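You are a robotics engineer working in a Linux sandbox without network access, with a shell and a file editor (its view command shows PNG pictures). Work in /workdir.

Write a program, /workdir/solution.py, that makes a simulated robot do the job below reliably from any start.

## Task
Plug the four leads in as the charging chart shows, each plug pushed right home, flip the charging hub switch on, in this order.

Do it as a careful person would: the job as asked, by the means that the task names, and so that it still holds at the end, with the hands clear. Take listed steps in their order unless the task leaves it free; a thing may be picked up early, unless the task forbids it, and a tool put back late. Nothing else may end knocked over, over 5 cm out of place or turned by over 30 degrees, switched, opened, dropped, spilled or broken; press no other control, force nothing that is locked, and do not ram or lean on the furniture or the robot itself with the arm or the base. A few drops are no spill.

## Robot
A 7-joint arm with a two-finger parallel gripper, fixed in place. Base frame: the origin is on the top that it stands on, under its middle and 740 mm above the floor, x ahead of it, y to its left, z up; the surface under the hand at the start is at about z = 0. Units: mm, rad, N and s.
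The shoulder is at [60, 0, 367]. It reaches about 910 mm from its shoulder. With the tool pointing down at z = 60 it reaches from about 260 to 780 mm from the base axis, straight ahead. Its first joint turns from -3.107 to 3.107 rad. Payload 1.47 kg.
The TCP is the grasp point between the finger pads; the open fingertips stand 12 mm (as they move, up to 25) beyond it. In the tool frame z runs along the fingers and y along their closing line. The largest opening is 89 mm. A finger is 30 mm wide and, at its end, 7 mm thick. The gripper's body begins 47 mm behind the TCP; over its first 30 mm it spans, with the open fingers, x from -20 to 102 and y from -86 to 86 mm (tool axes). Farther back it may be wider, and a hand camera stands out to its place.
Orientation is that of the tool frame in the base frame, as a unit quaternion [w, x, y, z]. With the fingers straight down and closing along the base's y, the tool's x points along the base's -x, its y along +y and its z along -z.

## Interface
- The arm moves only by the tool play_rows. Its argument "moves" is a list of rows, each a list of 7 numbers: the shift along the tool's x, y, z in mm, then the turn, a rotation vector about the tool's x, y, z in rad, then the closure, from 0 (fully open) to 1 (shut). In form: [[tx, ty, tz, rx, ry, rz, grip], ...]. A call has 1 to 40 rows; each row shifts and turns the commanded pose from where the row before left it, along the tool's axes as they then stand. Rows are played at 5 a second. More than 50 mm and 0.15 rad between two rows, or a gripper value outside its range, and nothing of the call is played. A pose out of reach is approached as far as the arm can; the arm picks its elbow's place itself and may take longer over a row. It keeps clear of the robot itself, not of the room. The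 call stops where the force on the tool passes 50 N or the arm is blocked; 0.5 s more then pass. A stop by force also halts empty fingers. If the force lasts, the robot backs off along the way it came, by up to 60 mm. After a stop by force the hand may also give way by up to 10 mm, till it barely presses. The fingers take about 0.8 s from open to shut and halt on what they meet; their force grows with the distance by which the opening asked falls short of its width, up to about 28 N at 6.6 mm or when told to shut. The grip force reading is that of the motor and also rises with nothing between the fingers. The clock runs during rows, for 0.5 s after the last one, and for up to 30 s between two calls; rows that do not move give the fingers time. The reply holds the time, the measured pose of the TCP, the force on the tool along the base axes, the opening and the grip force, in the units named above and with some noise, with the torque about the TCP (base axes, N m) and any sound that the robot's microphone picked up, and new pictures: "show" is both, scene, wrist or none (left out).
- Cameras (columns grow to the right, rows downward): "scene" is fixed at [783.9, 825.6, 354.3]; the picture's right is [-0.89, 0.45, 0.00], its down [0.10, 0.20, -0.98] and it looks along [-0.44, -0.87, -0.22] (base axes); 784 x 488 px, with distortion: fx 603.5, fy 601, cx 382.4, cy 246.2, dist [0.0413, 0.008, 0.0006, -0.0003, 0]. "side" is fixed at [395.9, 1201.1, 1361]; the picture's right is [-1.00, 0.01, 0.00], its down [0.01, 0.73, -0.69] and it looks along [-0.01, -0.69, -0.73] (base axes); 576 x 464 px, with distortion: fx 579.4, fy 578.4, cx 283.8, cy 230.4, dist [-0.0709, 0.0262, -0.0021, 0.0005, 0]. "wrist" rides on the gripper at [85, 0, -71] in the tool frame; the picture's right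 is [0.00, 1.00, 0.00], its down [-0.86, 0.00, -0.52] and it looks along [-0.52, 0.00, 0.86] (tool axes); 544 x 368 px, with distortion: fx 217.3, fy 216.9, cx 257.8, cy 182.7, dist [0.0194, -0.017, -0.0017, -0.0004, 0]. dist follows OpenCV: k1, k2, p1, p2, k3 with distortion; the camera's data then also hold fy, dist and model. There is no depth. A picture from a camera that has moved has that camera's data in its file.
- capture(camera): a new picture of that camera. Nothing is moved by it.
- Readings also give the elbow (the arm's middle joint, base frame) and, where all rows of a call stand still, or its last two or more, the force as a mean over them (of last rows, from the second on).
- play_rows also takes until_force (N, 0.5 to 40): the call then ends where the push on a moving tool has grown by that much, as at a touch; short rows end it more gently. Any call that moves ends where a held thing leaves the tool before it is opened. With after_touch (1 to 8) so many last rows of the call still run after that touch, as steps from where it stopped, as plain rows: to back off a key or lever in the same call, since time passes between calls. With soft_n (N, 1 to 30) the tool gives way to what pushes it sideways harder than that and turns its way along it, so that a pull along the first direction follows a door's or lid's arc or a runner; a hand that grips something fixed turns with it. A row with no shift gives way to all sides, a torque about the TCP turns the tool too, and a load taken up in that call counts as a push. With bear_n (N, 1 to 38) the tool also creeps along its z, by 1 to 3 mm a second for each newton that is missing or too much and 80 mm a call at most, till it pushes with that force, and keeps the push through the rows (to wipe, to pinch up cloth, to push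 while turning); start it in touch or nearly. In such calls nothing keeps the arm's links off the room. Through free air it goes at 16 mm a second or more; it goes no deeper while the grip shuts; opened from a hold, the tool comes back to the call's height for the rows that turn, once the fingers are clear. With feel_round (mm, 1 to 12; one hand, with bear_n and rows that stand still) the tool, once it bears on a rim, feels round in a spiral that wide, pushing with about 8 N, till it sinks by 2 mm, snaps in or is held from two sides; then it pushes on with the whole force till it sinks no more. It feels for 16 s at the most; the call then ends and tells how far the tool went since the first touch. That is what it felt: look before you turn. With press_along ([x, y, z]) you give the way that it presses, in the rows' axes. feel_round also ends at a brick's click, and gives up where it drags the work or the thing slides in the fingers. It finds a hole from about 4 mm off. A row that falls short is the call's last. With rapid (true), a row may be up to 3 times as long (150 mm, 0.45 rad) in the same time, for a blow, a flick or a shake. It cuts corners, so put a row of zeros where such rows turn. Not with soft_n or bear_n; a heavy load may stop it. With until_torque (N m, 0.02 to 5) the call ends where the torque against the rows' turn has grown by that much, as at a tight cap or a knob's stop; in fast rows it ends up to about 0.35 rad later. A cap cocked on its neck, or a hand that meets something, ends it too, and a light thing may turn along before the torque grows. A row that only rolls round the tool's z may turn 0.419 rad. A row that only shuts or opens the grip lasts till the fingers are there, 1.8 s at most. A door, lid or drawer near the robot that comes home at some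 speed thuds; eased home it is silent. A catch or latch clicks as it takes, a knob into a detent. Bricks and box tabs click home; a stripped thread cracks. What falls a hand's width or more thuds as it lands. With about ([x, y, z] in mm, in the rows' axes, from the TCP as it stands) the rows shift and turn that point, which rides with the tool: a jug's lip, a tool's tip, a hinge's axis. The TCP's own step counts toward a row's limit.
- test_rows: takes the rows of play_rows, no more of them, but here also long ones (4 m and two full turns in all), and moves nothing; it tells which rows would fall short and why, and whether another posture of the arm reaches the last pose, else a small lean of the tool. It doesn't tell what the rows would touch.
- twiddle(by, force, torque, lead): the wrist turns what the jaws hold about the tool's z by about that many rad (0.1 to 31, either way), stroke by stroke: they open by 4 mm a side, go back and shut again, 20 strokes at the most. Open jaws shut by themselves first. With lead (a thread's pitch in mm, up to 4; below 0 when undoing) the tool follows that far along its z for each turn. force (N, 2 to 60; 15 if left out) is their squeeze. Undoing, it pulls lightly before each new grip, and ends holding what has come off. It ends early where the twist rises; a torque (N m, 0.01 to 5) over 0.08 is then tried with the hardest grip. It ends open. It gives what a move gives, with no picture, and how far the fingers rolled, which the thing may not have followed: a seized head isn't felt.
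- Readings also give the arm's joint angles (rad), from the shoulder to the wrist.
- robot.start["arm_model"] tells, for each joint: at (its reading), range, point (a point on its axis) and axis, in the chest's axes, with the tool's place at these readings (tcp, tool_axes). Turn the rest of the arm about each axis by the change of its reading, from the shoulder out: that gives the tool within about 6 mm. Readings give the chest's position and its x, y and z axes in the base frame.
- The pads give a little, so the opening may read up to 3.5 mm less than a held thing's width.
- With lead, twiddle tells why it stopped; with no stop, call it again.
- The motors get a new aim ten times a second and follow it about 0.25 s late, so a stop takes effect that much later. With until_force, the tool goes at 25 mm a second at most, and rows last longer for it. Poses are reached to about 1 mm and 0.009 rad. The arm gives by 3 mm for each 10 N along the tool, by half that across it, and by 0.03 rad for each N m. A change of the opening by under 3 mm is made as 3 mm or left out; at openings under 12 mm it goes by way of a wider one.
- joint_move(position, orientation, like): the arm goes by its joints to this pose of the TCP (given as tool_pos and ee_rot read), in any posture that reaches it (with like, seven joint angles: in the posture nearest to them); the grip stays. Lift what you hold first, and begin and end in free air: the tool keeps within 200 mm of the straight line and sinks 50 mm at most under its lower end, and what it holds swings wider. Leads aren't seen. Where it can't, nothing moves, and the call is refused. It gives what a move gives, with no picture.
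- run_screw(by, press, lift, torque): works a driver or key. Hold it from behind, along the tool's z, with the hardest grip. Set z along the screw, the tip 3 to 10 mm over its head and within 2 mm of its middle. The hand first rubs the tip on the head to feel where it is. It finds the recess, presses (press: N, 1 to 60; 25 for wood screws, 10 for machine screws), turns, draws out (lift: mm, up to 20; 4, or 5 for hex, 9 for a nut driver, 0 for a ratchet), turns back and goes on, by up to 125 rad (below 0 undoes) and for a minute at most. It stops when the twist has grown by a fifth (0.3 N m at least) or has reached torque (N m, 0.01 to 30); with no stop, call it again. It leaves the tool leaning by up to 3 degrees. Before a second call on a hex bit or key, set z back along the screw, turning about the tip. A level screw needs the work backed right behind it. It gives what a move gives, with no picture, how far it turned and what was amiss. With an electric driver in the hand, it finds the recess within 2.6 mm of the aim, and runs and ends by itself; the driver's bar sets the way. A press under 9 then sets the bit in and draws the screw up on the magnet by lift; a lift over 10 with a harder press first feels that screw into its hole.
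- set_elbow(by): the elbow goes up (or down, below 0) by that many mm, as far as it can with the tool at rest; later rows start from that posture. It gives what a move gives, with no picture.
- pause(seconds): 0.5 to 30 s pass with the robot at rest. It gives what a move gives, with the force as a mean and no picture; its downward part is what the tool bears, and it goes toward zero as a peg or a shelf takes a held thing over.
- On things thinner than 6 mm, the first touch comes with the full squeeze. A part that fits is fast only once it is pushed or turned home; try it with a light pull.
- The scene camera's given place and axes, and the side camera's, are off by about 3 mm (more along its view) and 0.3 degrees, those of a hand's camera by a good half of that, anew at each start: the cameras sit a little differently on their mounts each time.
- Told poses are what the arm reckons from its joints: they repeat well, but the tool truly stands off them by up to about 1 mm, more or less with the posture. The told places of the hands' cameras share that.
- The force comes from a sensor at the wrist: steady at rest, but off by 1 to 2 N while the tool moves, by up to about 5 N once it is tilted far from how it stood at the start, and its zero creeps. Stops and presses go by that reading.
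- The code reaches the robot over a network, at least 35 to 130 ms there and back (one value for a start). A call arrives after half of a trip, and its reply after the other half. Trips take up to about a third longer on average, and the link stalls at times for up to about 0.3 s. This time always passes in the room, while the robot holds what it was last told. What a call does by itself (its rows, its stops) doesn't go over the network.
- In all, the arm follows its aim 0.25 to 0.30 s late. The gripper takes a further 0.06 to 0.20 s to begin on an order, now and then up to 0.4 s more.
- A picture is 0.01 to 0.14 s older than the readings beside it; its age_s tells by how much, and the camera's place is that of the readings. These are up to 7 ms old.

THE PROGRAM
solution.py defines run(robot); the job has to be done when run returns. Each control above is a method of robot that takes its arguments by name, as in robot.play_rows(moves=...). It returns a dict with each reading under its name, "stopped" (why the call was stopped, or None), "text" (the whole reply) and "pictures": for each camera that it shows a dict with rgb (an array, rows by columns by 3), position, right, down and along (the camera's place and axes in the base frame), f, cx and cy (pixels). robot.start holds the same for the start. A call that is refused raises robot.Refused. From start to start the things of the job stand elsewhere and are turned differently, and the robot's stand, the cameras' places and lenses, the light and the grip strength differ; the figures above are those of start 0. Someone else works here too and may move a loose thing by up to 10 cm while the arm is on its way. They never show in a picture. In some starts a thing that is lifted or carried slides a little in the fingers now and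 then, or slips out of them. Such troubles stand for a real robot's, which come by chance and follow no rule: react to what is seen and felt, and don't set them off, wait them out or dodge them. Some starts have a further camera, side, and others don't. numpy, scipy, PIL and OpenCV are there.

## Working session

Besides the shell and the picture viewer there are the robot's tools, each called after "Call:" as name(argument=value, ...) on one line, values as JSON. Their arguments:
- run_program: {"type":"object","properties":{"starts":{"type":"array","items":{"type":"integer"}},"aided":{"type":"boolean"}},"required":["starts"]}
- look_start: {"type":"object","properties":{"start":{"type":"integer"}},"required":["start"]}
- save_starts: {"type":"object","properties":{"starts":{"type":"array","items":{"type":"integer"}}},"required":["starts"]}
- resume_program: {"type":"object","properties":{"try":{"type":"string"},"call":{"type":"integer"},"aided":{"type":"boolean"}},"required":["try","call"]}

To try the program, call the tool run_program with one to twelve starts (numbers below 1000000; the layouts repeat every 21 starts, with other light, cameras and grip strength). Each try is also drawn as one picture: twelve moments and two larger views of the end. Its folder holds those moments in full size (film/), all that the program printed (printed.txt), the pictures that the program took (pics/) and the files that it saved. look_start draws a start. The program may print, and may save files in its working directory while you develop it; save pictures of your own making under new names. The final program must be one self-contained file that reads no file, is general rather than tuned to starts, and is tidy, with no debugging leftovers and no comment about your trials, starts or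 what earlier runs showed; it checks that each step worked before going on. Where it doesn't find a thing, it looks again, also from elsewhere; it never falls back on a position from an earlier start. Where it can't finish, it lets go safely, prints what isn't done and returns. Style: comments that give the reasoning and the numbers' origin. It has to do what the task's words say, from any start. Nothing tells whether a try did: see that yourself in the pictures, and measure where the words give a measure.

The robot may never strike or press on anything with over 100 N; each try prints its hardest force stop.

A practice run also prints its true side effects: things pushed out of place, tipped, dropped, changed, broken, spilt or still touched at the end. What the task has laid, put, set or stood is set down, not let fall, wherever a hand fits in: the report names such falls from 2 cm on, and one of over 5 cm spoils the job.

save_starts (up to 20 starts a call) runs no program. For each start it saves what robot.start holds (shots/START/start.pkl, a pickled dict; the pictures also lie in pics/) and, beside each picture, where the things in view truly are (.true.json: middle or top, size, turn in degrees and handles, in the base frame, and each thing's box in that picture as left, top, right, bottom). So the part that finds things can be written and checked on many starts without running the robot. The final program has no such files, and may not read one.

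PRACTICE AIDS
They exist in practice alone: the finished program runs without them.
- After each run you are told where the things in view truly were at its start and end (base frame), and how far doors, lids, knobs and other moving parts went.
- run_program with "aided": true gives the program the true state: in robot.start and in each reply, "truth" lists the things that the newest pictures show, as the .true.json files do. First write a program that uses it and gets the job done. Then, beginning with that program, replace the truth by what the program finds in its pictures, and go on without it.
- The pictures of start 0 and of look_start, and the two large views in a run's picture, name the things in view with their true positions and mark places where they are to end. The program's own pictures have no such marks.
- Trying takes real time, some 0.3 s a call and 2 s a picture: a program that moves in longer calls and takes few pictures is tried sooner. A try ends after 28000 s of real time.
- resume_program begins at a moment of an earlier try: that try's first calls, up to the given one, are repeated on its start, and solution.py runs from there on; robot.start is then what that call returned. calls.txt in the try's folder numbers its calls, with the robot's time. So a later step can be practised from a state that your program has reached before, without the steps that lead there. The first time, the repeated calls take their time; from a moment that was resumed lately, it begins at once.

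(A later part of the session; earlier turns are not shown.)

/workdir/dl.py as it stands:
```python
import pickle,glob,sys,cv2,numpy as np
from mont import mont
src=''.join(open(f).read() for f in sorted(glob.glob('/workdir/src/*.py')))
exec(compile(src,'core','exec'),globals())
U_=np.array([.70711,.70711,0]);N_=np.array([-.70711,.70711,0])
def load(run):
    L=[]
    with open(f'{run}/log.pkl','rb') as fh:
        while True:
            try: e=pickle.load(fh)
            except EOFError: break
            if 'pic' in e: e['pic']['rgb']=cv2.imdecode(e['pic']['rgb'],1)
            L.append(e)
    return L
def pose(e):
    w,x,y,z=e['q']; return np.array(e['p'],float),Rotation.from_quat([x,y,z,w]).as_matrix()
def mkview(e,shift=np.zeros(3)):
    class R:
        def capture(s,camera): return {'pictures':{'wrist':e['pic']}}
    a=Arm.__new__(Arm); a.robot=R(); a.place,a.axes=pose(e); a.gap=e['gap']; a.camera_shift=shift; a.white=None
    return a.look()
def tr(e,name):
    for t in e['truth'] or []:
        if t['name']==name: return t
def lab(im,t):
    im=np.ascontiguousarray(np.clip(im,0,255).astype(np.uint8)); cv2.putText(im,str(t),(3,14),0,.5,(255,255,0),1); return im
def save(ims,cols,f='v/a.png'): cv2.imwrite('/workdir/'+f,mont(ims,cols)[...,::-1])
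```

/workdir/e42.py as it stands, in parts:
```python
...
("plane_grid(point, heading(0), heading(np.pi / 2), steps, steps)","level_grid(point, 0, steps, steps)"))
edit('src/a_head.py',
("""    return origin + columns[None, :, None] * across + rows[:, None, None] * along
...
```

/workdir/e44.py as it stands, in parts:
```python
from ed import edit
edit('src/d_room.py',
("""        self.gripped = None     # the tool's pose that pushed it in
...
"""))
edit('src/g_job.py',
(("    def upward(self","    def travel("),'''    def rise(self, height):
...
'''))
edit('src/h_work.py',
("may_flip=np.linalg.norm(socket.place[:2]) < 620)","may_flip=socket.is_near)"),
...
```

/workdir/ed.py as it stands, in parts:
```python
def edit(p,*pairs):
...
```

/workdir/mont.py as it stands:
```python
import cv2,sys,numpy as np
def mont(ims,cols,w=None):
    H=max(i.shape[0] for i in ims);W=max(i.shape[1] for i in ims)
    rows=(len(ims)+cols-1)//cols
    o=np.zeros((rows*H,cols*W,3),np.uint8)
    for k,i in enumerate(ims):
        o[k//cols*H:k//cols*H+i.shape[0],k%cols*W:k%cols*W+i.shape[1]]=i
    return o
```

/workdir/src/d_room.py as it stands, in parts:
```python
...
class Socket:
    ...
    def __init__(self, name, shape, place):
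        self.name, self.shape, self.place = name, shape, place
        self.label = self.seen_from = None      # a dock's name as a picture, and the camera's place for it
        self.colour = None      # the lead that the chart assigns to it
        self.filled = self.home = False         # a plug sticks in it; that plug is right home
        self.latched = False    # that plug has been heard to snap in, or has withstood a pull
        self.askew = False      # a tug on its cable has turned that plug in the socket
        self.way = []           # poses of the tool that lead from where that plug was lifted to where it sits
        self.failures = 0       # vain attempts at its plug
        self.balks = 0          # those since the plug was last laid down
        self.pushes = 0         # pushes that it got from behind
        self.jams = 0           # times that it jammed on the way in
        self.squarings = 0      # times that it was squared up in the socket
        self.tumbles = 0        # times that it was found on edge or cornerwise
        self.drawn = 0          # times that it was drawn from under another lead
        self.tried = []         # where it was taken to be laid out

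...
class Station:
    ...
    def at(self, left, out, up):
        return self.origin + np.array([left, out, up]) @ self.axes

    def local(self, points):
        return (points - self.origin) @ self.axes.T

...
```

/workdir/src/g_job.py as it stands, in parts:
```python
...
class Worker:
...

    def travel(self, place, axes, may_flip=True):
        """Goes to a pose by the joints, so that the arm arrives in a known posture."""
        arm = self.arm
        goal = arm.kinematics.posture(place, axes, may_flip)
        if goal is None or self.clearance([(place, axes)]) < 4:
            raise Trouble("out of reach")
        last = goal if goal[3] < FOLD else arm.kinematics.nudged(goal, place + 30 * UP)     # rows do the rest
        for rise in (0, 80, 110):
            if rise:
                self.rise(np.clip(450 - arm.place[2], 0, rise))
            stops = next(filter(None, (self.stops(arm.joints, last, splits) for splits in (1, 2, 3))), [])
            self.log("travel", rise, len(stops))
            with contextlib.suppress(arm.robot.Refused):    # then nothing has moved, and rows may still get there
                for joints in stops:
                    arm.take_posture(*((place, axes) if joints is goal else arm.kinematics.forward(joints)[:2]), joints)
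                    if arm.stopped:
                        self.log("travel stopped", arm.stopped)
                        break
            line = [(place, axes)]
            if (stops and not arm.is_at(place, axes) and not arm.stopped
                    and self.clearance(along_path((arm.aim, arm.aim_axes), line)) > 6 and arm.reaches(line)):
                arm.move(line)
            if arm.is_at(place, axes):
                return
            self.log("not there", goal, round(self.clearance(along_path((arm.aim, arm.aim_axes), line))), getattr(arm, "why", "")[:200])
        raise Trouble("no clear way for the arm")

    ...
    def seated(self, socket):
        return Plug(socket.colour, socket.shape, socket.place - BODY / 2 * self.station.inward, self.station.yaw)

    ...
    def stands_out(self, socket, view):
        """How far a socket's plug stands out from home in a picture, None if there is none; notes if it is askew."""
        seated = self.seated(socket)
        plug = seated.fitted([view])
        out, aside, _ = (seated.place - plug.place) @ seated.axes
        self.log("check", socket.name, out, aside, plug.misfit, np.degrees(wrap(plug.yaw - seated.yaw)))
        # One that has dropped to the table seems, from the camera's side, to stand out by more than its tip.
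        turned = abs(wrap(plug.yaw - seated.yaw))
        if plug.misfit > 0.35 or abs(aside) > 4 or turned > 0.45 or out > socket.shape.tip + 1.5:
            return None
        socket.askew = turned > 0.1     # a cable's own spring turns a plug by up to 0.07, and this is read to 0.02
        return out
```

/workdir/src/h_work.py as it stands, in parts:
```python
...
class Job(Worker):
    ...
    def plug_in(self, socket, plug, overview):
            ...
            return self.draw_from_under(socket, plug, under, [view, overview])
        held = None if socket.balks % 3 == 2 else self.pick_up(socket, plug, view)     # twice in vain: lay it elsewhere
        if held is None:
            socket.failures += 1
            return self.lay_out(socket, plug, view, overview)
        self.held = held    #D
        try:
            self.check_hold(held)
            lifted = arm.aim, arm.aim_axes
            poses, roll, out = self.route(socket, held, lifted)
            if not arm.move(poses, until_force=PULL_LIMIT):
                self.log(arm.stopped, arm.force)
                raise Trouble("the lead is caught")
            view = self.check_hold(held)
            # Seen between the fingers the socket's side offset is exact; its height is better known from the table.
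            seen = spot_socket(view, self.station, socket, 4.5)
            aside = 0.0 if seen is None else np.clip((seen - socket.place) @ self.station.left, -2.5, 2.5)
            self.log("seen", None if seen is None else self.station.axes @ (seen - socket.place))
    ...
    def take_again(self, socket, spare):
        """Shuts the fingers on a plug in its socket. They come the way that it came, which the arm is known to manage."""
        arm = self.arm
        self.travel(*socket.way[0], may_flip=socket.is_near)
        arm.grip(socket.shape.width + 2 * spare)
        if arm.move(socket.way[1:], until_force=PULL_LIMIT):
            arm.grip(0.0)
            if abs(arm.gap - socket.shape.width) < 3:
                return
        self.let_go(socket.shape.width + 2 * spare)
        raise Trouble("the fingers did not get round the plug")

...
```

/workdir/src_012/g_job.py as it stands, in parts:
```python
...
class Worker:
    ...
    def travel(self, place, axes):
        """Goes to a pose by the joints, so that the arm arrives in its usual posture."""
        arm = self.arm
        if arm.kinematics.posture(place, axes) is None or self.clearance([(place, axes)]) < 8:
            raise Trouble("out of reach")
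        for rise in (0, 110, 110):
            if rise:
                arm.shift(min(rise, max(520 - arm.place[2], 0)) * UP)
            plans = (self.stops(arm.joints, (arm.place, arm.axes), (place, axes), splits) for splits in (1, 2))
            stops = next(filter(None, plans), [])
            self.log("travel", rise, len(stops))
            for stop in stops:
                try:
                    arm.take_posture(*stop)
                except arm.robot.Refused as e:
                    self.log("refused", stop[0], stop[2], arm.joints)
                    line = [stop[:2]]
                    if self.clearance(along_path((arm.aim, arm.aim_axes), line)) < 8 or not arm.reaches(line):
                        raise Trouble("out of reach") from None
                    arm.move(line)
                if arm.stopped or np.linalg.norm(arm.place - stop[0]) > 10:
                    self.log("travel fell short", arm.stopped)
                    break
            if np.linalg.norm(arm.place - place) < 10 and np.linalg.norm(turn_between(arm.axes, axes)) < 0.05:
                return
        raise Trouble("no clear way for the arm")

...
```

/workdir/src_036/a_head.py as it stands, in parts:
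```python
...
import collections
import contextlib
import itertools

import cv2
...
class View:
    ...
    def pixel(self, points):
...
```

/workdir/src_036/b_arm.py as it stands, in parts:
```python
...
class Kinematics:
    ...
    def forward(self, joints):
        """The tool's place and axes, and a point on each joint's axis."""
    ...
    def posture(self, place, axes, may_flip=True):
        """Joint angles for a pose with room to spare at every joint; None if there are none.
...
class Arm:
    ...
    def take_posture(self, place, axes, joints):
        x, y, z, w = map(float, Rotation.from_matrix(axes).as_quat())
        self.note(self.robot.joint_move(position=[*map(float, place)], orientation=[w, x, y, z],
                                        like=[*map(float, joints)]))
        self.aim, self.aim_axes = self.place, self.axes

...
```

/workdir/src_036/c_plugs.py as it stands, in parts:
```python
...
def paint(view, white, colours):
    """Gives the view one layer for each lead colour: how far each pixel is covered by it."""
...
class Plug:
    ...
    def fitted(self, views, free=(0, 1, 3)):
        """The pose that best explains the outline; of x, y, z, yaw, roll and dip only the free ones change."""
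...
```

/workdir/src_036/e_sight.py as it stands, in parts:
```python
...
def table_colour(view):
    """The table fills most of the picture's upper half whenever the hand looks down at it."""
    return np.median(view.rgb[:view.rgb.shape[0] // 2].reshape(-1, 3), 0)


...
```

```bash
cd /workdir; for s in 117 138 126 128 130 133 135 140; do echo == $s; grep -E "MODE|TROUBLE|HARD|finish|relief|taken out|after |square|skewed|check |FORCED" runs/044_start$s/dev.txt | cut -c6-130 | awk '{$1="";printf "%s |",$0}' | sed 's/| MODE/\nMODE/g' | cut -c1-700; echo; done
```

```text
== 117
 MODE port2 rear | on the relief 6.5 52.18 | finish port2 True | TROUBLE the plug has slipped 
MODE tooth out | on the relief 6.5 52.48 | finish tooth True | FORCED OUT tooth | taken out 10.6 heard: pop [0.6 -1.0 0.3] None | after False False | check port2 -4.59 0.0 0.2 0.26 
MODE tooth plain | on the relief 6.8 50.64 | finish tooth True 
MODE port3 rear | finish port3 True 
MODE face skew | skewed [2.4 0.4 -8.9] STOP 1: the force on the tool heard: snap | finish face True 
MODE port4 rear | on the relief 6.1 51.86 | finish port4 True 
MODE night out | finish night True | FORCED OUT night | taken out 10.6 heard: pop [1.1 -0.3 0.2] None | after False False | check port2 -3.91 -0.31 0.15 -1.06 | check port3 -2.47 0.08 0.07 1.37 | check port4 -5.06 -0.06 0.19 3.08 | check tooth -1.1 0.01 0.02 0.51 | check face -0.64 -0.52 0.03 -2.04 
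MODE night plain | finish night True 
MODE port1 out | finish port1 True | FORCED OUT port1 | taken out 16.7 heard: pop [0.8 -0.4 0.2] None | after False False | check port2 -1.97 0.01 0.09 -1.6 | check port3 -2.31 0.19 0.06 1.08 | check port4 -2.13 0.26 0.12 2.31 | check tooth -1.11 -0.1 0.02 0.39 | check face -0.72 0.17 0.03 -3.54 | check night -2.43 -0.71 0.04 -0.01 
MODE port1 plain | finish port1 True 
MODE baby rear | on the relief 6.8 49.25 | finish baby True | check port1 -1.8 -0.49 0.08 -0.38 | check port2 -1.98 0.26 0.08 -1.95 | check port3 -1.71 -0.19 0.04 1.5 | check port4 -5.65 0.08 0.21 2.53 | check baby -0.38 0.57 0.03 1.8 | check tooth -0.84 0.21 0.02 0.4 | check face -0.69 -0.16 0.02 -5.44 | check night -2.47 -0.64 0.03 -0.19 |

== 138
 MODE port2 out | finish port2 True | FORCED OUT port2 | taken out 17.2 heard: pop [-0.2 0.1 -0.3] None | after False False 
MODE port2 plain | finish port2 True 
MODE tooth rear | on the relief 6.8 52.42 | finish tooth True 
MODE port3 rear | on the relief 6.4 52.48 | finish port3 True 
MODE face rear | on the relief 6.8 49.61 | finish face True 
MODE port4 out | finish port4 True | FORCED OUT port4 | taken out 17.2 heard: pop [0.1 0.0 0.1] None | after False False | check port2 -0.5 -0.42 0.07 -2.85 | check port3 -0.17 -0.42 0.04 1.65 | check tooth -0.04 -0.11 0.02 0.26 | check face -0.02 0.48 0.01 -0.77 
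MODE port4 plain | finish port4 True 
MODE night rear | on the relief 6.8 51.33 | finish night True 
MODE port1 out | finish port1 True | FORCED OUT port1 | taken out 16.7 heard: pop [-0.3 0.1 0.0] None | after False False | check port2 -0.33 -0.39 0.08 -3.3 | check port3 -0.41 -0.35 0.06 1.61 | check port4 -0.74 -0.71 0.07 1.0 | check tooth 0.23 0.07 0.02 0.4 | check face -0.03 0.35 0.01 -1.73 | check night -0.68 -0.28 0.02 1.5 
MODE port1 plain | finish port1 True 
MODE baby rear | finish baby True | check port1 -0.11 -0.43 0.09 -0.98 | check port2 0.55 -0.81 0.05 -2.83 | check port3 0.31 -0.79 0.04 1.79 | check port4 -3.11 -1.33 0.15 2.05 | check baby 0.25 -1.13 0.04 0.41 | check tooth -0.69 -0.21 0.02 0.23 | check face 0.3 0.04 0.02 -1.62 | check night -0.37 -0.39 0.03 1.54 |

== 126
 MODE port3 rear | on the relief 5.9 56.5 | finish port3 True 
MODE face skew | skewed [-3.2 2.6 1.4] None heard: snap | finish face True 
MODE port2 out | finish port2 True | FORCED OUT port2 | taken out 17.1 heard: pop [0.1 -0.1 0.0] None | after False False | check port3 -0.21 0.36 0.06 0.81 | check face 2.41 1.19 0.02 10.33 | TROUBLE a finger landed on something 
MODE port2 plain | finish port2 True 
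MODE tooth out | on the relief 6.8 52.79 | finish tooth True | FORCED OUT tooth | taken out 10.8 heard: pop [1.2 -0.7 0.4] None | after False False | check port2 0.68 0.03 0.05 -1.7 | check port3 0.5 0.23 0.03 1.74 | check face 2.19 0.65 0.02 3.38 
MODE tooth plain | on the relief 6.8 52.65 | finish tooth True 
MODE port1 out | finish port1 True | FORCED OUT port1 | taken out 17.1 heard: pop [0.0 -0.5 0.3] None | after False False | check port2 -0.49 0.11 0.07 -2.36 | check port3 -0.25 0.11 0.05 1.83 | check tooth -0.52 0.27 0.02 0.21 | check face 2.5 0.53 0.01 3.18 
MODE port1 plain | finish port1 True 
MODE baby out | finish baby True | FORCED OUT baby | taken out 13.9 heard: pop [0.3 -0.7 -0.1] None | after False False | check port1 0.31 0.2 0.07 -1.49 | check port2 -1.81 -0.16 0.14 -1.21 | check port3 -0.4 0.35 0.04 1.04 | check tooth -0.76 0.4 0.03 0.35 | check face 2.29 0.33 0.02 2.22 
MODE baby plain | finish baby True 
MODE port4 rear | finish port4 True 
MODE night rear | on the relief 6.8 52.21 | finish night True | check port1 0.69 -0.1 0.07 -1.17 | check port2 0.99 0.16 0.05 -2.51 | check port3 0.93 0.1 0.03 1.65 | check port4 -2.36 -0.16 0.17 2.45 | check baby 0.26 -0.07 0.03 0.83 | check tooth -0.64 0.17 0.03 0.21 | check face 2.49 0.24 0.02 -1.08 | check night 0.22 0.69 0.01 0.86 |

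== 128
 MODE port2 out | finish port2 True | FORCED OUT port2 | taken out 17.2 heard: pop [-0.3 -0.3 0.0] None | after False False 
MODE port2 plain | finish port2 True 
MODE tooth skew | skewed [-5.4 -3.7 0.2] None heard: snap | finish tooth True 
MODE port3 rear | finish port3 True 
MODE face rear | on the relief 6.6 51.15 | finish face True 
MODE port1 skew | skewed [-1.3 2.1 0.0] None heard: snap | finish port1 True 
MODE baby rear | finish baby True 
MODE port4 skew | skewed [-1.8 1.4 -1.0] None heard: snap | finish port4 True 
MODE night rear | on the relief 6.6 51.63 | finish night True | check port1 1.58 -0.3 0.08 -1.08 | check port2 0.03 -0.54 0.06 -0.98 | check port3 1.19 -0.33 0.03 4.58 | check port4 -0.4 -0.35 0.13 1.68 | check baby 0.32 -0.07 0.04 -0.08 | check tooth -0.05 0.47 0.02 -0.17 | check face 0.23 0.04 0.02 -0.96 | check night -1.06 0.1 0.02 -0.51 |

== 130
 MODE port3 rear | on the relief 6.1 52.45 | finish port3 True 
MODE face rear | finish face True 
MODE port2 skew | skewed [0.0 1.1 -2.9] None heard: snap | finish port2 True 
MODE tooth rear | on the relief 6.8 52.18 | finish tooth True 
MODE port4 skew | skewed [-0.3 1.2 -0.2] None heard: snap | finish port4 True 
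MODE night skew | skewed [-2.9 -2.9 2.4] None heard: snap | finish night True 
MODE baby rear | finish baby True 
MODE port1 rear | finish port1 True | check port1 -0.13 0.5 0.06 -0.2 | check port2 1.97 -0.46 0.05 -5.19 | check port3 0.01 -0.07 0.04 2.12 | check port4 0.11 -0.09 0.11 1.04 | check baby 1.32 -0.93 0.03 -0.54 | check tooth 0.25 0.55 0.02 0.46 | check face 1.3 -0.66 0.02 -4.23 | check night -0.17 -0.29 0.02 -2.64 |

== 133
 MODE port2 rear | finish port2 True 
MODE tooth skew | on the relief 6.9 51.29 | finish tooth True 
MODE port3 rear | on the relief 5.9 52.15 | finish port3 True 
MODE face rear | finish face True 
MODE port4 rear | finish port4 True 
MODE night skew | skewed [3.5 0.6 -0.1] None heard: snap | finish night True 
MODE port1 rear | finish port1 True 
MODE baby out | finish baby True | FORCED OUT baby | taken out 13.9 heard: pop [-0.4 0.6 -0.2] None | after False False | check port1 0.67 0.08 0.1 -1.48 | check port2 -0.02 0.65 0.12 0.89 | check port3 0.05 -0.37 0.06 2.81 | check port4 -4.86 -1.02 0.24 1.11 | check tooth -0.18 -0.2 0.02 1.86 | check face 0.33 0.22 0.02 -0.66 | check night 0.77 0.11 0.02 2.8 
MODE baby plain | finish baby True | check port1 0.43 0.42 0.11 -2.1 | check port2 -0.22 0.89 0.12 0.8 | check port3 0.05 -0.2 0.06 2.92 | check port4 -4.85 -0.72 0.24 0.9 | check baby -0.32 -0.64 0.03 1.75 | check tooth -0.6 0.12 0.03 1.8 | check face 0.08 0.38 0.01 -0.81 | check night 0.51 0.23 0.02 2.81 |

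== 135
 MODE port2 rear | on the relief 6.5 55.17 | finish port2 True 
MODE tooth rear | on the relief 6.8 52.69 | finish tooth True 
MODE port3 out | finish port3 True | FORCED OUT port3 | TROUBLE the fingers did not get round the plug | check port3 -0.58 -0.08 0.05 -0.27 | on the relief 6.8 47.4 | finish port3 False | check port3 -0.78 -0.21 0.05 0.06 | on the relief 6.8 47.05 | finish port3 False | check port3 -0.59 -0.3 0.05 0.25 | on the relief 6.8 46.13 | finish port3 False | check port3 -0.65 -0.31 0.06 0.1 | on the relief 6.8 47.12 | finish port3 False | check port3 -0.61 -0.25 0.06 0.34 | on the relief 6.8 47.05 | finish port3 False | check port3 -0.56 -0.32 0.06 0.15 | on the relief 7.2 46.06 | finish port3 False 
MODE face rear | on the relief 6.8 50.02 | finish face True 
MODE port4 skew | skewed [-2.0 -0.3 -1.4] None heard: snap | finish port4 True 
MODE night rear | on the relief 6.8 50.62 | finish night True 
MODE port1 skew | skewed [3.3 0.3 -2.6] None heard: snap | finish port1 True 
MODE baby skew | on the relief 6.8 51.61 | finish baby True |

== 140
 MODE port3 rear | on the relief 6.4 54.43 | finish port3 True 
MODE face skew | skewed [-2.7 1.5 0.1] None heard: snap | finish face True 
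MODE port2 rear | finish port2 True 
MODE tooth skew | skewed [1.2 2.1 -0.6] None heard: snap | finish tooth True 
MODE port4 rear | on the relief 6.4 53.14 | finish port4 True | TROUBLE the fingers caught nothing 
MODE night out | finish night True | FORCED OUT night | taken out 10.8 heard: pop [0.3 -0.4 -0.3] None | after False False | check port2 -2.2 -0.99 0.11 -3.87 | check port3 -1.41 -0.87 0.05 0.78 | check port4 -3.35 -0.47 0.17 3.22 | check tooth 0.19 -0.22 0.02 3.06 | check face 0.12 -0.65 0.02 -9.58 
MODE night plain | finish night True 
MODE port1 rear | on the relief 6.4 52.41 | finish port1 True 
MODE baby skew | on the relief 6.4 53.48 | finish baby True | check port1 -0.89 -1.09 0.08 -0.6 | check port2 -0.05 -0.84 0.05 -3.87 | check port3 -0.65 -1.41 0.04 1.8 | check port4 -3.57 -0.51 0.19 2.85 | check baby 1.03 -0.57 0.03 -0.09 | check tooth 0.26 0.01 0.02 2.62 | check face 0.73 -0.52 0.02 -10.79 | check night -1.69 -0.43 0.02 -0.11 | square face | check port1 -0.4 -0.81 0.07 -0.57 | check port2 0.17 -0.49 0.06 -4.16 | check port3 -0.37 -1.23 0.04 1.5 | check port4 -3.69 -0.49 0.2 2.78 | check baby 0.94 -0.62 0.03 -0.24 | check tooth 0.13 -0.25 0.03 2.61 | check face 0.33 0.01 0.02 -1.39 | check night -1.4 -0.16 0.02 -0.24 |
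```

```bash
cd /workdir; grep -n -B6 -A4 "did not get round" runs/044_start135/dev.txt | cut -c1-200; grep -E "pic .* check" runs/044_start133/dev.txt; grep -E "pic .* check" runs/044_start135/dev.txt | head -3; cat sh2.py; sed -n 1,200p src/c_plugs.py
```

```text
146- 193  224.4 FORCED OUT port3
147- 193  224.4 travel 0 2
148- 195  224.4 not there [-0.92 0.73 1.3 2.69 1.74 -0.58 0.38] 44 would fall short: row 2, 3 (row 2: joint 3, 7 at its end (1 is at the shoulder); short by 24.0 mm and 0.279 rad; another posture of t
149- 196  226.6 travel 80 2
150- 198  226.6 not there [-0.92 0.73 1.3 2.69 1.74 -0.58 0.38] 53 would fall short: row 3 (row 3: joint 7 at its end (1 is at the shoulder); short by 17.0 mm and 0.157 rad; another posture of the arm
151- 199  228.1 travel 110 2
152: 206  243.9 TROUBLE the fingers did not get round the plug
153- 206  243.9 travel 0 2
154- 209  249.6 pic 25 check
155- 209  249.6 check port3 -0.58 -0.08 0.05 -0.27
156- 210  250.9 travel 0 1
 659  969.9 pic 93 check
 662  974.6 pic 94 check
 667  982.7 pic 95 check
 713 1041.8 pic 103 check
 716 1046.4 pic 104 check
 721 1055.5 pic 105 check
 209  249.6 pic 25 check
 238  279.8 pic 26 check
 268  311.9 pic 27 check
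# usage: sh2.py RUN:idx[,idx] ... [xK] [c] -> montage (c = crop round the fingers)
from dl import *
k=1;crop=False;ims=[];cols=None
for a in sys.argv[1:]:
    if a[0]=='x': k=float(a[1:])
    elif a=='c': crop=True
    elif a[0]=='n': cols=int(a[1:])
for a in sys.argv[1:]:
    if ':' not in a: continue
    r,ii=a.split(':'); L=load(glob.glob(f'runs/{r.replace("_","_start")}')[0]); I=[]
    for t in ii.split(','): I+=[int(t)] if t.lstrip('-').isdigit() else [i for i,e in enumerate(L) if e['tag']==t]
    for i in I:
        im=L[i]['pic']['rgb']; im=im[150:310,198:318] if crop else im
        ims.append(lab(cv2.resize(im,None,fx=k,fy=k,interpolation=cv2.INTER_CUBIC),f"{r} {i} {L[i]['tag']}"))
save(ims,cols or max(1,int(1700/ims[0].shape[1])))


# ---------------------------------------------------------------- plugs and leads in pictures

BODY = 30.0             # a plug's body is this long; 10 of strain relief follow, then the cable
BEVEL = 1.7             # the body's edges are rounded off by about this
CABLE = 4.0             # the cable's thickness
SHOWN = 0.7             # a plug's colour fills 0.8 of its outline or more, a bend of cable 0.6 at most


class Shape:
    """A kind of plug. Its frame lies in the body's front face, x along the tip, y across the flat."""

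    def __init__(self, name, width, height, tip, tip_width, tip_height):
        self.name, self.width, self.height, self.tip = name, width, height, tip
        self.round = width == height
        body = [self.ring(x, width - 2 * less, height - 2 * less, self.round)
                for x, less in ((0, BEVEL), (-BEVEL, 0), (BEVEL - BODY, 0), (-BODY, BEVEL))]
        relief = [self.ring(-BODY, 7, 7, True), self.ring(-BODY - 10, 4.5, 4.5, True)]
        metal = [self.ring(x, tip_width, tip_height, self.round) for x in (0, tip)]
        self.parts = [np.concatenate(part) for part in (body, relief, metal)]

    @staticmethod
    def ring(x, width, height, rounded):
        if rounded:
            return np.array([[x, width / 2 * np.cos(a), height / 2 * np.sin(a)] for a in np.arange(12) * np.pi / 6])
        return np.array([[x, y * (width / 2 - less), z * (height / 2 - BEVEL + less)]
                         for y in (-1, 1) for z in (-1, 1) for less in (0, BEVEL)])

    def rest(self, roll=0.0, dip=0.0):
        """The height of the body's middle when the plug lies on the table, so tilted."""
        return -((np.concatenate(self.parts) + [BODY / 2, 0, 0]) @ frame(0, roll, dip)[2]).min()


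# Sizes as measured in close pictures.
WIDE = Shape("wide", 17.0, 10.0, 9.0, 12.0, 4.5)
NARROW = Shape("narrow", 14.0, 9.0, 6.0, 8.5, 3.0)
ROUND = Shape("round", 11.0, 11.0, 10.0, 5.5, 5.5)


def chroma(rgb, white):
    """Colour as a complex number: its angle is the hue, which shade and blur leave alone."""
    r = rgb / white
    return (r[..., 0] - (r[..., 1] + r[..., 2]) / 2 + 0.866j * (r[..., 1] - r[..., 2])) / (r.mean(-1) + 0.1)


def paint(view, white, colours):
    """Gives the view one layer for each lead colour: how far each pixel is covered by it."""
    tint = chroma(cv2.GaussianBlur(view.rgb, (0, 0), 0.5), white)
    apart = np.array([np.abs(np.angle(tint / colour)) for colour in colours])
    nearest = apart.argmin(0)
    # Highlights keep about half of a lead's saturation; the table shows less than a tenth.
    view.layers = [(np.clip((np.abs(tint) / abs(colour) - 0.2) / 0.35, 0, 1)
                    * (nearest == k) * (apart[k] < 0.45) * view.free).astype(np.float32)
                   for k, colour in enumerate(colours)]
    view.leads = np.max(view.layers, 0)


def inside(outline, pixels):
    """How many pixels deep each pixel lies inside the convex hull of the outline's points."""
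    hull = outline[cv2.convexHull(outline.astype(np.float32), returnPoints=False)[:, 0]]
    edges = np.roll(hull, -1, 0) - hull
    normals = np.c_[-edges[:, 1], edges[:, 0]] / (np.linalg.norm(edges, axis=1)[:, None] + 1e-9)
    return (pixels @ normals.T - (hull * normals).sum(1)).min(1)


class Plug:
    """A plug's pose, how badly its outline matched the pictures (misfit) and how much of it has its colour (shown)."""

    def __init__(self, colour, shape, middle, yaw, roll=0.0, dip=0.0):
        self.colour, self.shape, self.middle = colour, shape, np.asarray(middle, float)
        self.yaw, self.roll, self.dip, self.axes = yaw, roll, dip, frame(yaw, roll, dip)
        self.place = self.middle + BODY / 2 * self.axes[:, 0]
        self.width = np.ptp(shape.parts[0] @ frame(0, roll)[1])     # as it lies
        self.misfit, self.shown = np.inf, 0.0

    def at(self, x):
        return self.place + x * self.axes[:, 0]

    def moved(self, by):
        return Plug(self.colour, self.shape, self.middle + by, self.yaw, self.roll, self.dip)

    def resting(self, table, dip):
        """The plug at the same spot with that dip, just touching the table."""
        middle = np.r_[self.middle[:2], table + self.shape.rest(self.roll, dip)]
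        return Plug(self.colour, self.shape, middle, self.yaw, self.roll, dip)

    def depth(self, view, pixels, part):
        return inside(view.pixel(self.shape.parts[part] @ self.axes.T + self.place), pixels)

    def beside(self, view, points):
        """Which points of a grid show clear of the plug."""
        pixels = view.pixel(points).reshape(-1, 2)
        return np.maximum(self.depth(view, pixels, 0), self.depth(view, pixels, 1)).reshape(points.shape[:2]) < -1.5

    def cover(self, view, pixels, blur):
        """How far the plug's coloured parts would cover these pixels."""
        depth = np.maximum(self.depth(view, pixels, 0), self.depth(view, pixels, 1))
        if (view.place - self.place) @ self.axes[:, 0] > 0:     # seen from ahead, the metal tip hides some
            depth = np.minimum(depth, -self.depth(view, pixels, 2))
        return 0.5 + 0.5 * np.tanh((depth + 0.1) / blur)

    def window(self, view, margin):
        """The pixels round the plug, and what they show: its colour's cover and a weight."""
        scale = view.focal[0] / np.linalg.norm(self.middle - view.place)
        outline = view.pixel(np.concatenate(self.shape.parts[:2]) @ self.axes.T + self.place)
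        low = np.maximum(outline.min(0) - margin * scale, 0).astype(int)
        high = np.minimum(outline.max(0) + margin * scale, np.array(view.free.shape[::-1]) - 1).astype(int)
        pixels = np.stack(np.meshgrid(np.arange(low[0], high[0] + 1), np.arange(low[1], high[1] + 1)), -1).reshape(-1, 2)
        cable = view.pixel(Shape.ring(0, 12, 12, True)[:, None] @ self.axes.T + [self.at(-BODY - 9), self.at(-BODY - 30)])
        pixels = pixels[(inside(outline, pixels) > -margin * scale) & (inside(cable.reshape(-1, 2), pixels) < 0)]
        column, row = pixels.T
        own = view.layers[self.colour][row, column]
        others = ndimage.grey_dilation(view.leads - view.layers[self.colour], 3)[row, column]
        return pixels.astype(float), own, view.free[row, column] * (1 - others) / scale

    def fitted(self, views, free=(0, 1, 3)):
        """The pose that best explains the outline; of x, y, z, yaw, roll and dip only the free ones change."""
        free, first = list(free), np.r_[self.middle, self.yaw, self.roll, self.dip]
        scale = np.array([1, 1, 1, 0.05, 0.15, 0.05])[free]

        def posed(steps):
            v = first.copy()
            v[free] += steps * scale
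            return Plug(self.colour, self.shape, v[:3], *v[3:])

        def misses(steps, windows, blur):
            plug = posed(steps)
            parts = [(plug.cover(view, pixels, blur) - own) * weight
                     for view, (pixels, own, weight) in zip(views, windows)]
            return np.concatenate(parts + [0.02 * steps])       # a weak pull toward the first guess

        steps = np.zeros(len(free))
        for margin, blur in ((7, 1.8), (4, 0.8)):
            windows = [posed(steps).window(view, margin) for view in views]
            steps = least_squares(misses, steps, args=(windows, blur), max_nfev=12, ftol=1e-3).x
        plug = posed(steps)
        wrong = area = coloured = 0.0
        for view in views:
            pixels, own, weight = plug.window(view, 3)
            cover = plug.cover(view, pixels, 0.8)
            wrong += ((cover - own) ** 2) @ weight ** 2
            area += cover @ weight ** 2
            coloured += (cover * own) @ weight ** 2
        whole = len(views) * BODY * plug.width
        plug.shown = coloured / max(area, 0.3 * whole)
        plug.misfit = (wrong + 0.3 * max(0.0, 0.9 * whole - area)) / whole    # what is hidden counts a little
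        plug.misfit += 0.05 * abs(np.sin(plug.roll))                          # plugs seldom lie on edge
        return plug


def spot_plugs(view, colour, shape, table, usable, count=3):
    """Rough poses of plugs of one colour and shape that lie on the table, by a template on its plane."""
    cell = 1.5
    steps = np.arange(-400, 400, cell)
    centre = view.on_plane(view.centre, table * UP, UP)
    grid = level_grid(np.r_[(centre[:2] + view.place[:2]) / 2, table + shape.height / 2], 0, steps, steps)
    own = view.sample(view.layers[colour], grid) * usable(grid)
    rows, columns = np.nonzero(ndimage.uniform_filter(own, 6) > 0.55)
    if not len(rows):
        return []
    crop = np.s_[max(rows.min() - 25, 0):rows.max() + 25, max(columns.min() - 25, 0):columns.max() + 25]
    own, grid = own[crop], grid[crop]
    x, y = np.meshgrid(*[np.arange(-22, 23) * cell] * 2)
    yaws = np.arange(36) * np.pi / 18
    scores = []
    for yaw in yaws:
        along, across = x * np.cos(yaw) + y * np.sin(yaw), np.abs(y * np.cos(yaw) - x * np.sin(yaw))
        body = (np.abs(along) < BODY / 2) & (across < shape.width / 2)
        tail = (along <= -BODY / 2) & (along > -BODY / 2 - 14) & (across < 3)
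        rim = (np.abs(along) < BODY / 2 + 7) & (across < shape.width / 2 + 5) & ~body & ~tail
        template = (1.0 * body + 1.0 * tail - 0.8 * rim) / (body | tail).sum()
        scores.append(cv2.filter2D(own, -1, template.astype(np.float32)))
    best, turned = np.max(scores, 0), np.argmax(scores, 0)
    peaks = np.argwhere((best == ndimage.maximum_filter(best, 13)) & (best > 0.35))
    peaks = sorted(map(tuple, peaks), key=lambda peak: -best[peak])[:count]
    return [Plug(colour, shape, np.r_[grid[peak][:2], table + shape.rest(roll)], yaws[turned[peak]], roll)
            for peak in peaks for roll in ((0.0,) if shape.round else (0.0, np.pi / 2))]


# A point of a cable, its way toward the plug, the run of cable from the plug's middle, and a picture that shows it.
Spot = collections.namedtuple("Spot", "point yaw run view")


def follow_cable(views, plug, table, length):
    """Spots on the cable behind a plug: the smoothest line that keeps to its colour, out of many grown side by side."""
    bends = np.linspace(-0.72, 0.72, 19)
    points, yaws = np.r_[plug.at(-BODY - 8)[:2], table + CABLE / 2][None], np.array([plug.yaw])
    scores, lines, best, found = np.zeros(1), [[]], 0.0, []
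    for run in range(int(BODY / 2) + 18, length, 10):
        ways = (yaws[:, None] + bends).ravel()
        back = -np.c_[np.cos(ways), np.sin(ways), 0 * ways]
        steps = np.repeat(points, len(bends), 0)[:, None] + back[:, None] * np.array([4.0, 7.0, 10.0])[:, None]
        sight = np.array([view.sample(view.free, steps).min(1) > 0.9 for view in views])
        chosen, each = sight.argmax(0), np.arange(len(ways))    # the first picture that shows the step
        own = np.array([view.sample(view.layers[plug.colour], steps).mean(1) for view in views])[chosen, each]
        any_lead = np.array([view.sample(view.leads, steps).mean(1) for view in views])[chosen, each]
        # Its own colour gains, bare table loses, and under another lead it may go either way.
        gains = (scores[:, None] - 0.4 * bends ** 2).ravel() + 0.55 * own + 0.45 * any_lead - 0.5
        order = np.argsort(-gains)
```

```bash
cd /workdir; sed -n 128,147p runs/044_start135/dev.txt | cut -c1-160; sed -n 199,207p runs/044_start135/calls.txt; python3 - <<'E'
from dl import *
L=load('runs/044_start133'); L2=load('runs/044_start117')
ims=[]
for e in (L[103],[x for x in L2 if x['tag']=='check'][-3]):
    im=e['pic']['rgb']; ims.append(cv2.resize(im[150:260,150:370],None,fx=4,fy=4,interpolation=cv2.INTER_CUBIC))
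    v=mkview(e); paint(v,table_colour(mkview(L[0] if e is L[103] else L2[0])),[.85*np.exp(1j*np.radians(25)),.67*np.exp(1j*np.radians(-173.6)),1.05*np.exp(1j*np.radians(-.6)),.51*np.exp(1j*np.radians(-107))])
    ims.append(cv2.resize(np.dstack([(v.layers[3]*255).astype(np.uint8)]*3)[150:260,150:370],None,fx=4,fy=4,interpolation=cv2.INTER_CUBIC))
save(ims,2)
E
grep -n "def save" -A8 dl.py
```

```text
 175  202.2 pic 23 lifted
 175  202.2 true [-0.23 1.06 -0.34] 0 
 175  202.2 slide [-2.0 -1.0] 16.9
 179  202.2 route 244.83 0.0 10 [0.0 0.0 0.0]
 181  211.5 pic 24 lifted
 181  211.5 true [-1.2 -0.47 -0.14] 0 
 181  211.5 slide [-1.0 -2.0] 17.3
 181  211.5 seen [-0.25 0.0 -0.5]
 181  211.5 MODE port3 out
 182  212.4 try 0 0 33.74
 183  214.3   push 31.5 [0.0 -0.42 -0.6] [0.01 -1.0] 
 184  215.2   push 31.5 [0.07 2.47 -1.6] [-0.13 -0.8] 
 185  216.0   push 31.2 [-0.3 7.4 0.9] [0.15 -1.0] 
 186  216.8   push 30.1 [-0.7 9.0 0.6] [0.51 -0.8] 
 187  217.6   push 29.7 [-1.6 11.7 1.2] [0.44 -0.8] 
 188  218.4   push 28.7 [-0.7 12.8 1.2] [0.3 -0.9] 
 189  219.2   push 25.3 [-0.2 12.7 1.4] [0.09 -1.0] heard: snap
 190  220.3 finish port3 True
 193  224.4 FORCED OUT port3
 193  224.4 travel 0 2
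199 240.0 s play_rows
200 241.2 s play_rows
201 242.1 s play_rows
202 243.9 s play_rows
203 246.5 s joint_move
204 249.6 s joint_move
205 249.6 s capture
206 250.9 s play_rows
207 251.9 s joint_move
27:def save(ims,cols,f='v/a.png'): cv2.imwrite('/workdir/'+f,mont(ims,cols)[...,::-1])
```

View /workdir/v/a.png

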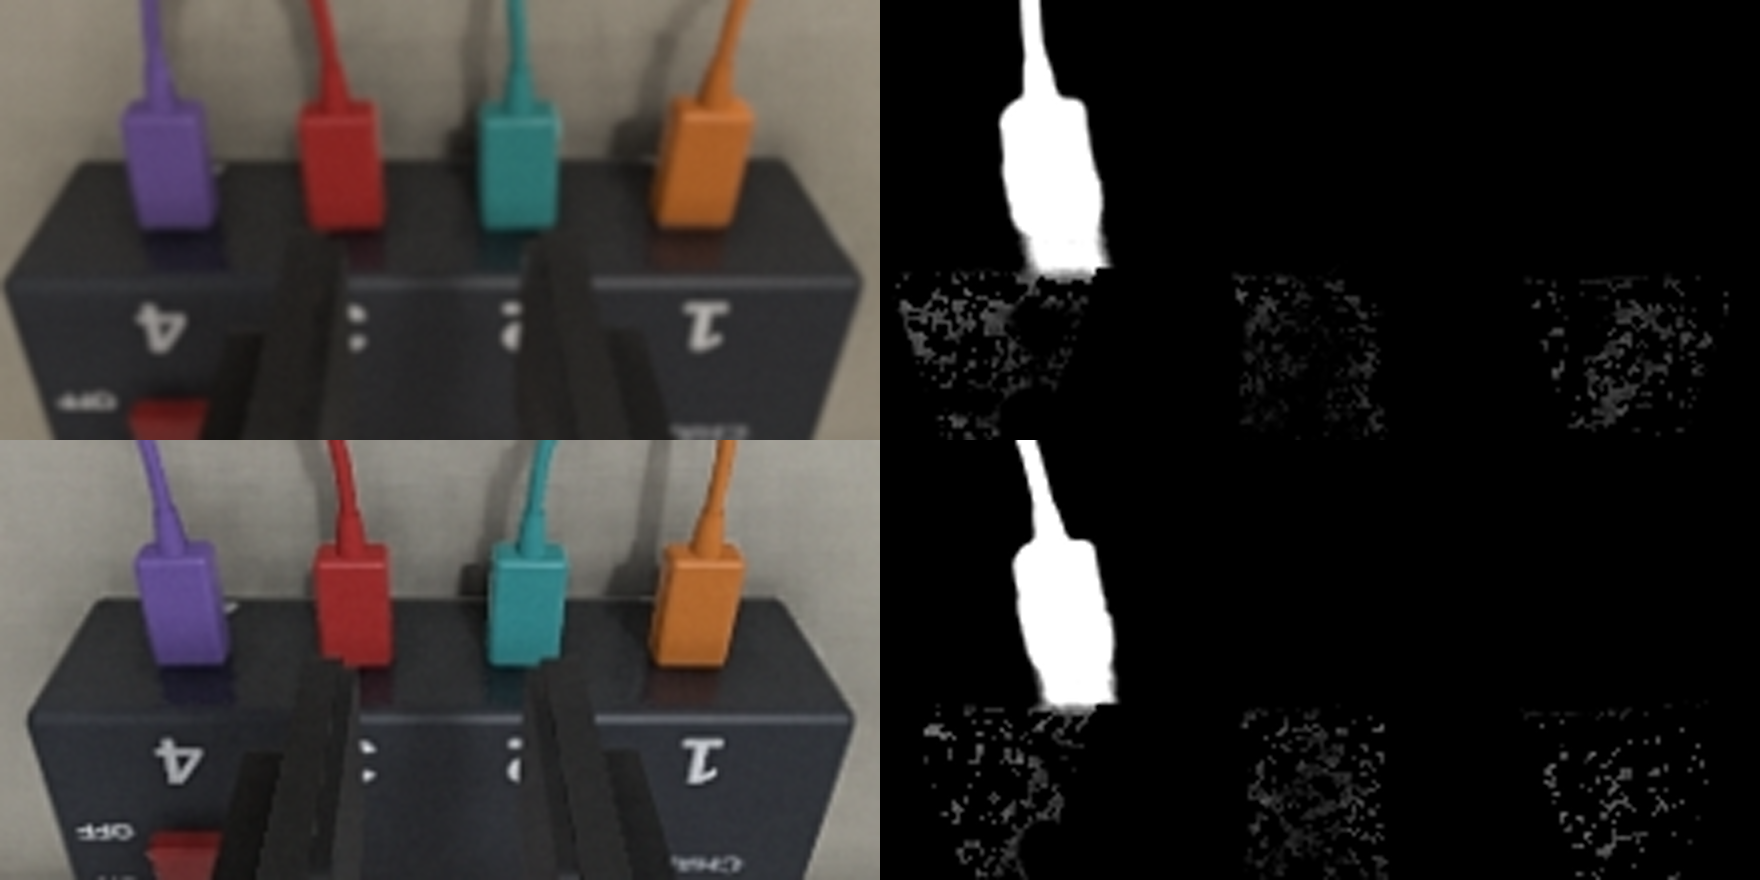

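```bash
cd /workdir; sed -n 1,30p src/a_head.py; grep -n "class View" -A22 src/a_head.py; python3 - <<'E'
from ed import edit
edit('src/g_job.py',
("""    def travel(self, place, axes, may_flip=True):
        \"\"\"Goes to a pose by the joints, so that the arm arrives in a known posture.\"\"\"
        arm = self.arm
        goal = arm.kinematics.posture(place, axes, may_flip)
""","""    def travel(self, place, axes, may_flip=True, joints=None):
        \"\"\"Goes to a pose by the joints, so that the arm arrives in a known posture, or in the one given.\"\"\"
        arm = self.arm
        goal = arm.kinematics.posture(place, axes, may_flip) if joints is None else joints
"""),
("""                for joints in stops:
                    arm.take_posture(*((place, axes) if joints is goal else arm.kinematics.forward(joints)[:2]), joints)
""","""                for stop in stops:
                    arm.take_posture(*((place, axes) if stop is goal else arm.kinematics.forward(stop)[:2]), stop)
"""),
("""        seated = self.seated(socket)
        plug = seated.fitted([view])
""","""        seated, view = self.seated(socket), copy.copy(view)
        # The glossy face mirrors the plug, which would make it seem longer.
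        mirrored = view.pixel(socket.shape.parts[0] * [-1, 1.4, 1] @ seated.axes.T + seated.at(2))
        view.free = cv2.fillConvexPoly(view.free.copy(), cv2.convexHull(mirrored.round().astype(np.int32)), 0.0)
        plug = seated.fitted([view])
"""))
edit('src/h_work.py',
("""            lifted = arm.aim, arm.aim_axes
""","""            lifted, socket.posture = (arm.aim, arm.aim_axes), arm.joints
"""),
("self.travel(*socket.way[0], may_flip=socket.is_near)","self.travel(*socket.way[0], joints=socket.posture)"))
edit('src/d_room.py',
("""        self.failures = 0 ""","""        self.posture = None     # the joint angles at the first of them
        self.failures = 0 """))
edit('src/a_head.py',("import contextlib\n","import contextlib\nimport copy\n"))
E
sh build.sh dev_job.py; cat dl.py; cat > m44.py <<'E'
import sys
from dl import *
import importlib.util
def mod(src):
    g={}; exec(''.join(open(f).read() for f in sorted(glob.glob(src+'/*.py'))),g); return g
NAMES=['orange','teal','red','purple']
COL=[.85*np.exp(1j*np.radians(25)),.67*np.exp(1j*np.radians(-173.6)),1.05*np.exp(1j*np.radians(-.6)),.51*np.exp(1j*np.radians(-107))]
U_=np.array([.70711,.70711,0]);N_=np.array([-.70711,.70711,0])
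for src in ('src_036','src'):
  g=mod(src); R={}
  for r in sorted(glob.glob('runs/044_*')+glob.glob('runs/030_*')):
    L=load(r); sw=next(np.array(t['centre'],float) for e in L for t in e['truth'] or [] if t['name']=='charging hub switch'); sw[2]=0
    T=g['Station'](sw+60*U_+46*N_,-np.pi/4); S=g['Socket']
    T.ports=[S(f'port{k+1}',g['WIDE'],T.at(l,0,29.8)) for k,l in enumerate(g['PORTS_AT'])]
    T.docks=[S(n,g[sh],T.at(l,0,29.8)) for n,sh,l in (('baby','NARROW',224.5),('tooth','ROUND',335),('face','NARROW',-335),('night','ROUND',-225))]
    w=g['Worker'].__new__(g['Worker']); w.station=T; white=table_colour(mkview(L[0]))
    for e in L:
        if e['tag']!='check': continue
        v=mkview(e); paint(v,white,COL)
        for k,s in enumerate(T.sockets):
            s.colour=k%4; t=[t for t in e['truth'] if t['name']==f'{NAMES[k%4]} {s.shape.name} plug']
            if not t or abs(T.local(v.place)[0]-T.local(s.place)[0])>100: continue
            d=T.local(np.array(t[0]['centre'],float))-T.local(s.place)
            if abs(d[0])>5 or d[1]>25: continue
            got=[]; w.log=lambda *a: got.append(a); w.stands_out(s,v); a=got[0]
            R.setdefault(s.name,[]).append((a[2]-(d[1]-{'wide':15.8,'narrow':16.9,'round':15.6}[s.shape.name]),a[4],(a[5]-(t[0]['yaw']+135)+90)%180-90))
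  print(src)
  for n in sorted(R):
    a=np.array(R[n]); print(f' {n:6s}',len(a),'err mean %.1f min %.1f max %.1f'%(a[:,0].mean(),a[:,0].min(),a[:,0].max()),'misfit max %.2f'%a[:,1].max(),'yaw err %.1f..%.1f'%(a[:,2].min(),a[:,2].max()))
E
python3 m44.py
```

```text
"""Plug four leads into a charging hub and its docks as the chart shows, then switch the hub on.

The hand camera finds the hub, the docks, the chart and the plugs. Each plug is taken from above
by its sides, measured in the fingers, lined up with its socket and pushed till it snaps home.
A plug that lies badly is first laid out in the open. Units are mm, rad and N.
"""
import collections
import contextlib
import itertools

import cv2
import numpy as np
from scipy import ndimage
from scipy.optimize import least_squares
from scipy.spatial.transform import Rotation

UP = np.array([0.0, 0.0, 1.0])


class Trouble(Exception):
    """A step did not work out; the caller looks again or tries another way."""


MISHAPS = (Trouble, ValueError, IndexError, cv2.error)      # the others come of a fit that has nothing to go on


# ---------------------------------------------------------------- geometry

def unit(v):
    return v / np.linalg.norm(v)
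79:class View:
80-    """A picture with its camera's model; shift corrects the camera's told place."""
81-
82-    def __init__(self, picture, shift=0.0):
83-        self.rgb = np.asarray(picture["rgb"], np.float32)
84-        self.place = np.asarray(picture["position"], float) + shift
85-        u, _, v = np.linalg.svd(np.array([picture[k] for k in ("right", "down", "along")], float))
86-        self.axes = u @ v
87-        self.focal = np.array([picture["f"], picture.get("fy", picture["f"])])
88-        self.centre = np.array([picture["cx"], picture["cy"]]) - 0.5       # counted from the first pixel's middle
89-        self.dist = np.asarray(picture.get("dist", np.zeros(5)), float)
90-        self.free = np.ones(self.rgb.shape[:2], np.float32)     # 0 where the hand hides the room
91-        self.leads = np.zeros_like(self.free)                   # 1 where a lead shows; see paint
92-
93-    def pixel(self, points):
94-        q = (np.asarray(points, float) - self.place) @ self.axes.T
95-        depth = np.maximum(q[..., 2], 1.0)
96-        x, y = q[..., 0] / depth, q[..., 1] / depth
97-        k1, k2, p1, p2, k3 = self.dist
98-        r = np.minimum(x * x + y * y, 2.6)      # the lens model folds back beyond the picture's corners
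99-        g = 1 + r * (k1 + r * (k2 + r * k3))
100-        bent = np.stack([x * g + 2 * p1 * x * y + p2 * (r + 2 * x * x),
101-                         y * g + p1 * (r + 2 * y * y) + 2 * p2 * x * y], -1)
import pickle,glob,sys,cv2,numpy as np
from mont import mont
src=''.join(open(f).read() for f in sorted(glob.glob('/workdir/src/*.py')))
exec(compile(src,'core','exec'),globals())
U_=np.array([.70711,.70711,0]);N_=np.array([-.70711,.70711,0])
def load(run):
    L=[]
    with open(f'{run}/log.pkl','rb') as fh:
        while True:
            try: e=pickle.load(fh)
            except EOFError: break
            if 'pic' in e: e['pic']['rgb']=cv2.imdecode(e['pic']['rgb'],1)
            L.append(e)
    return L
def pose(e):
    w,x,y,z=e['q']; return np.array(e['p'],float),Rotation.from_quat([x,y,z,w]).as_matrix()
def mkview(e,shift=np.zeros(3)):
    class R:
        def capture(s,camera): return {'pictures':{'wrist':e['pic']}}
    a=Arm.__new__(Arm); a.robot=R(); a.place,a.axes=pose(e); a.gap=e['gap']; a.camera_shift=shift; a.white=None
    return a.look()
def tr(e,name):
    for t in e['truth'] or []:
        if t['name']==name: return t
def lab(im,t):
    im=np.ascontiguousarray(np.clip(im,0,255).astype(np.uint8)); cv2.putText(im,str(t),(3,14),0,.5,(255,255,0),1); return im
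def save(ims,cols,f='v/a.png'): cv2.imwrite('/workdir/'+f,mont(ims,cols)[...,::-1])
src_036
 baby   21 err mean 0.5 min -3.4 max 4.7 misfit max 0.08 yaw err -1.3..1.8
 face   31 err mean 0.4 min -3.0 max 3.2 misfit max 0.03 yaw err -1.9..0.5
 night  23 err mean -0.9 min -4.1 max 1.6 misfit max 0.08 yaw err -3.6..0.6
 port1  23 err mean -0.7 min -3.6 max 1.5 misfit max 0.14 yaw err -1.3..1.0
 port2  38 err mean -0.8 min -4.4 max 1.8 misfit max 0.18 yaw err -2.6..1.0
 port3  38 err mean -0.4 min -3.0 max 2.2 misfit max 0.08 yaw err -0.1..2.4
 port4  25 err mean -3.5 min -6.2 max 0.5 misfit max 0.27 yaw err -0.6..2.6
 tooth  29 err mean -0.5 min -3.3 max 2.6 misfit max 0.03 yaw err -0.8..0.5
src
 baby   21 err mean 1.1 min -2.1 max 4.7 misfit max 0.08 yaw err -1.4..1.6
 face   31 err mean 0.6 min -2.3 max 3.3 misfit max 0.02 yaw err -1.9..0.6
 night  23 err mean 0.4 min -1.8 max 2.3 misfit max 0.07 yaw err -3.6..0.6
 port1  23 err mean 0.8 min -1.0 max 2.4 misfit max 0.07 yaw err -0.5..1.5
 port2  38 err mean 0.4 min -1.5 max 2.2 misfit max 0.06 yaw err -1.8..1.1
 port3  38 err mean 0.7 min -1.6 max 3.0 misfit max 0.04 yaw err -0.4..1.4
 port4  25 err mean 0.7 min -1.7 max 3.1 misfit max 0.07 yaw err -1.3..0.6
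 tooth  29 err mean 0.7 min -2.4 max 2.9 misfit max 0.02 yaw err -0.8..0.6
```

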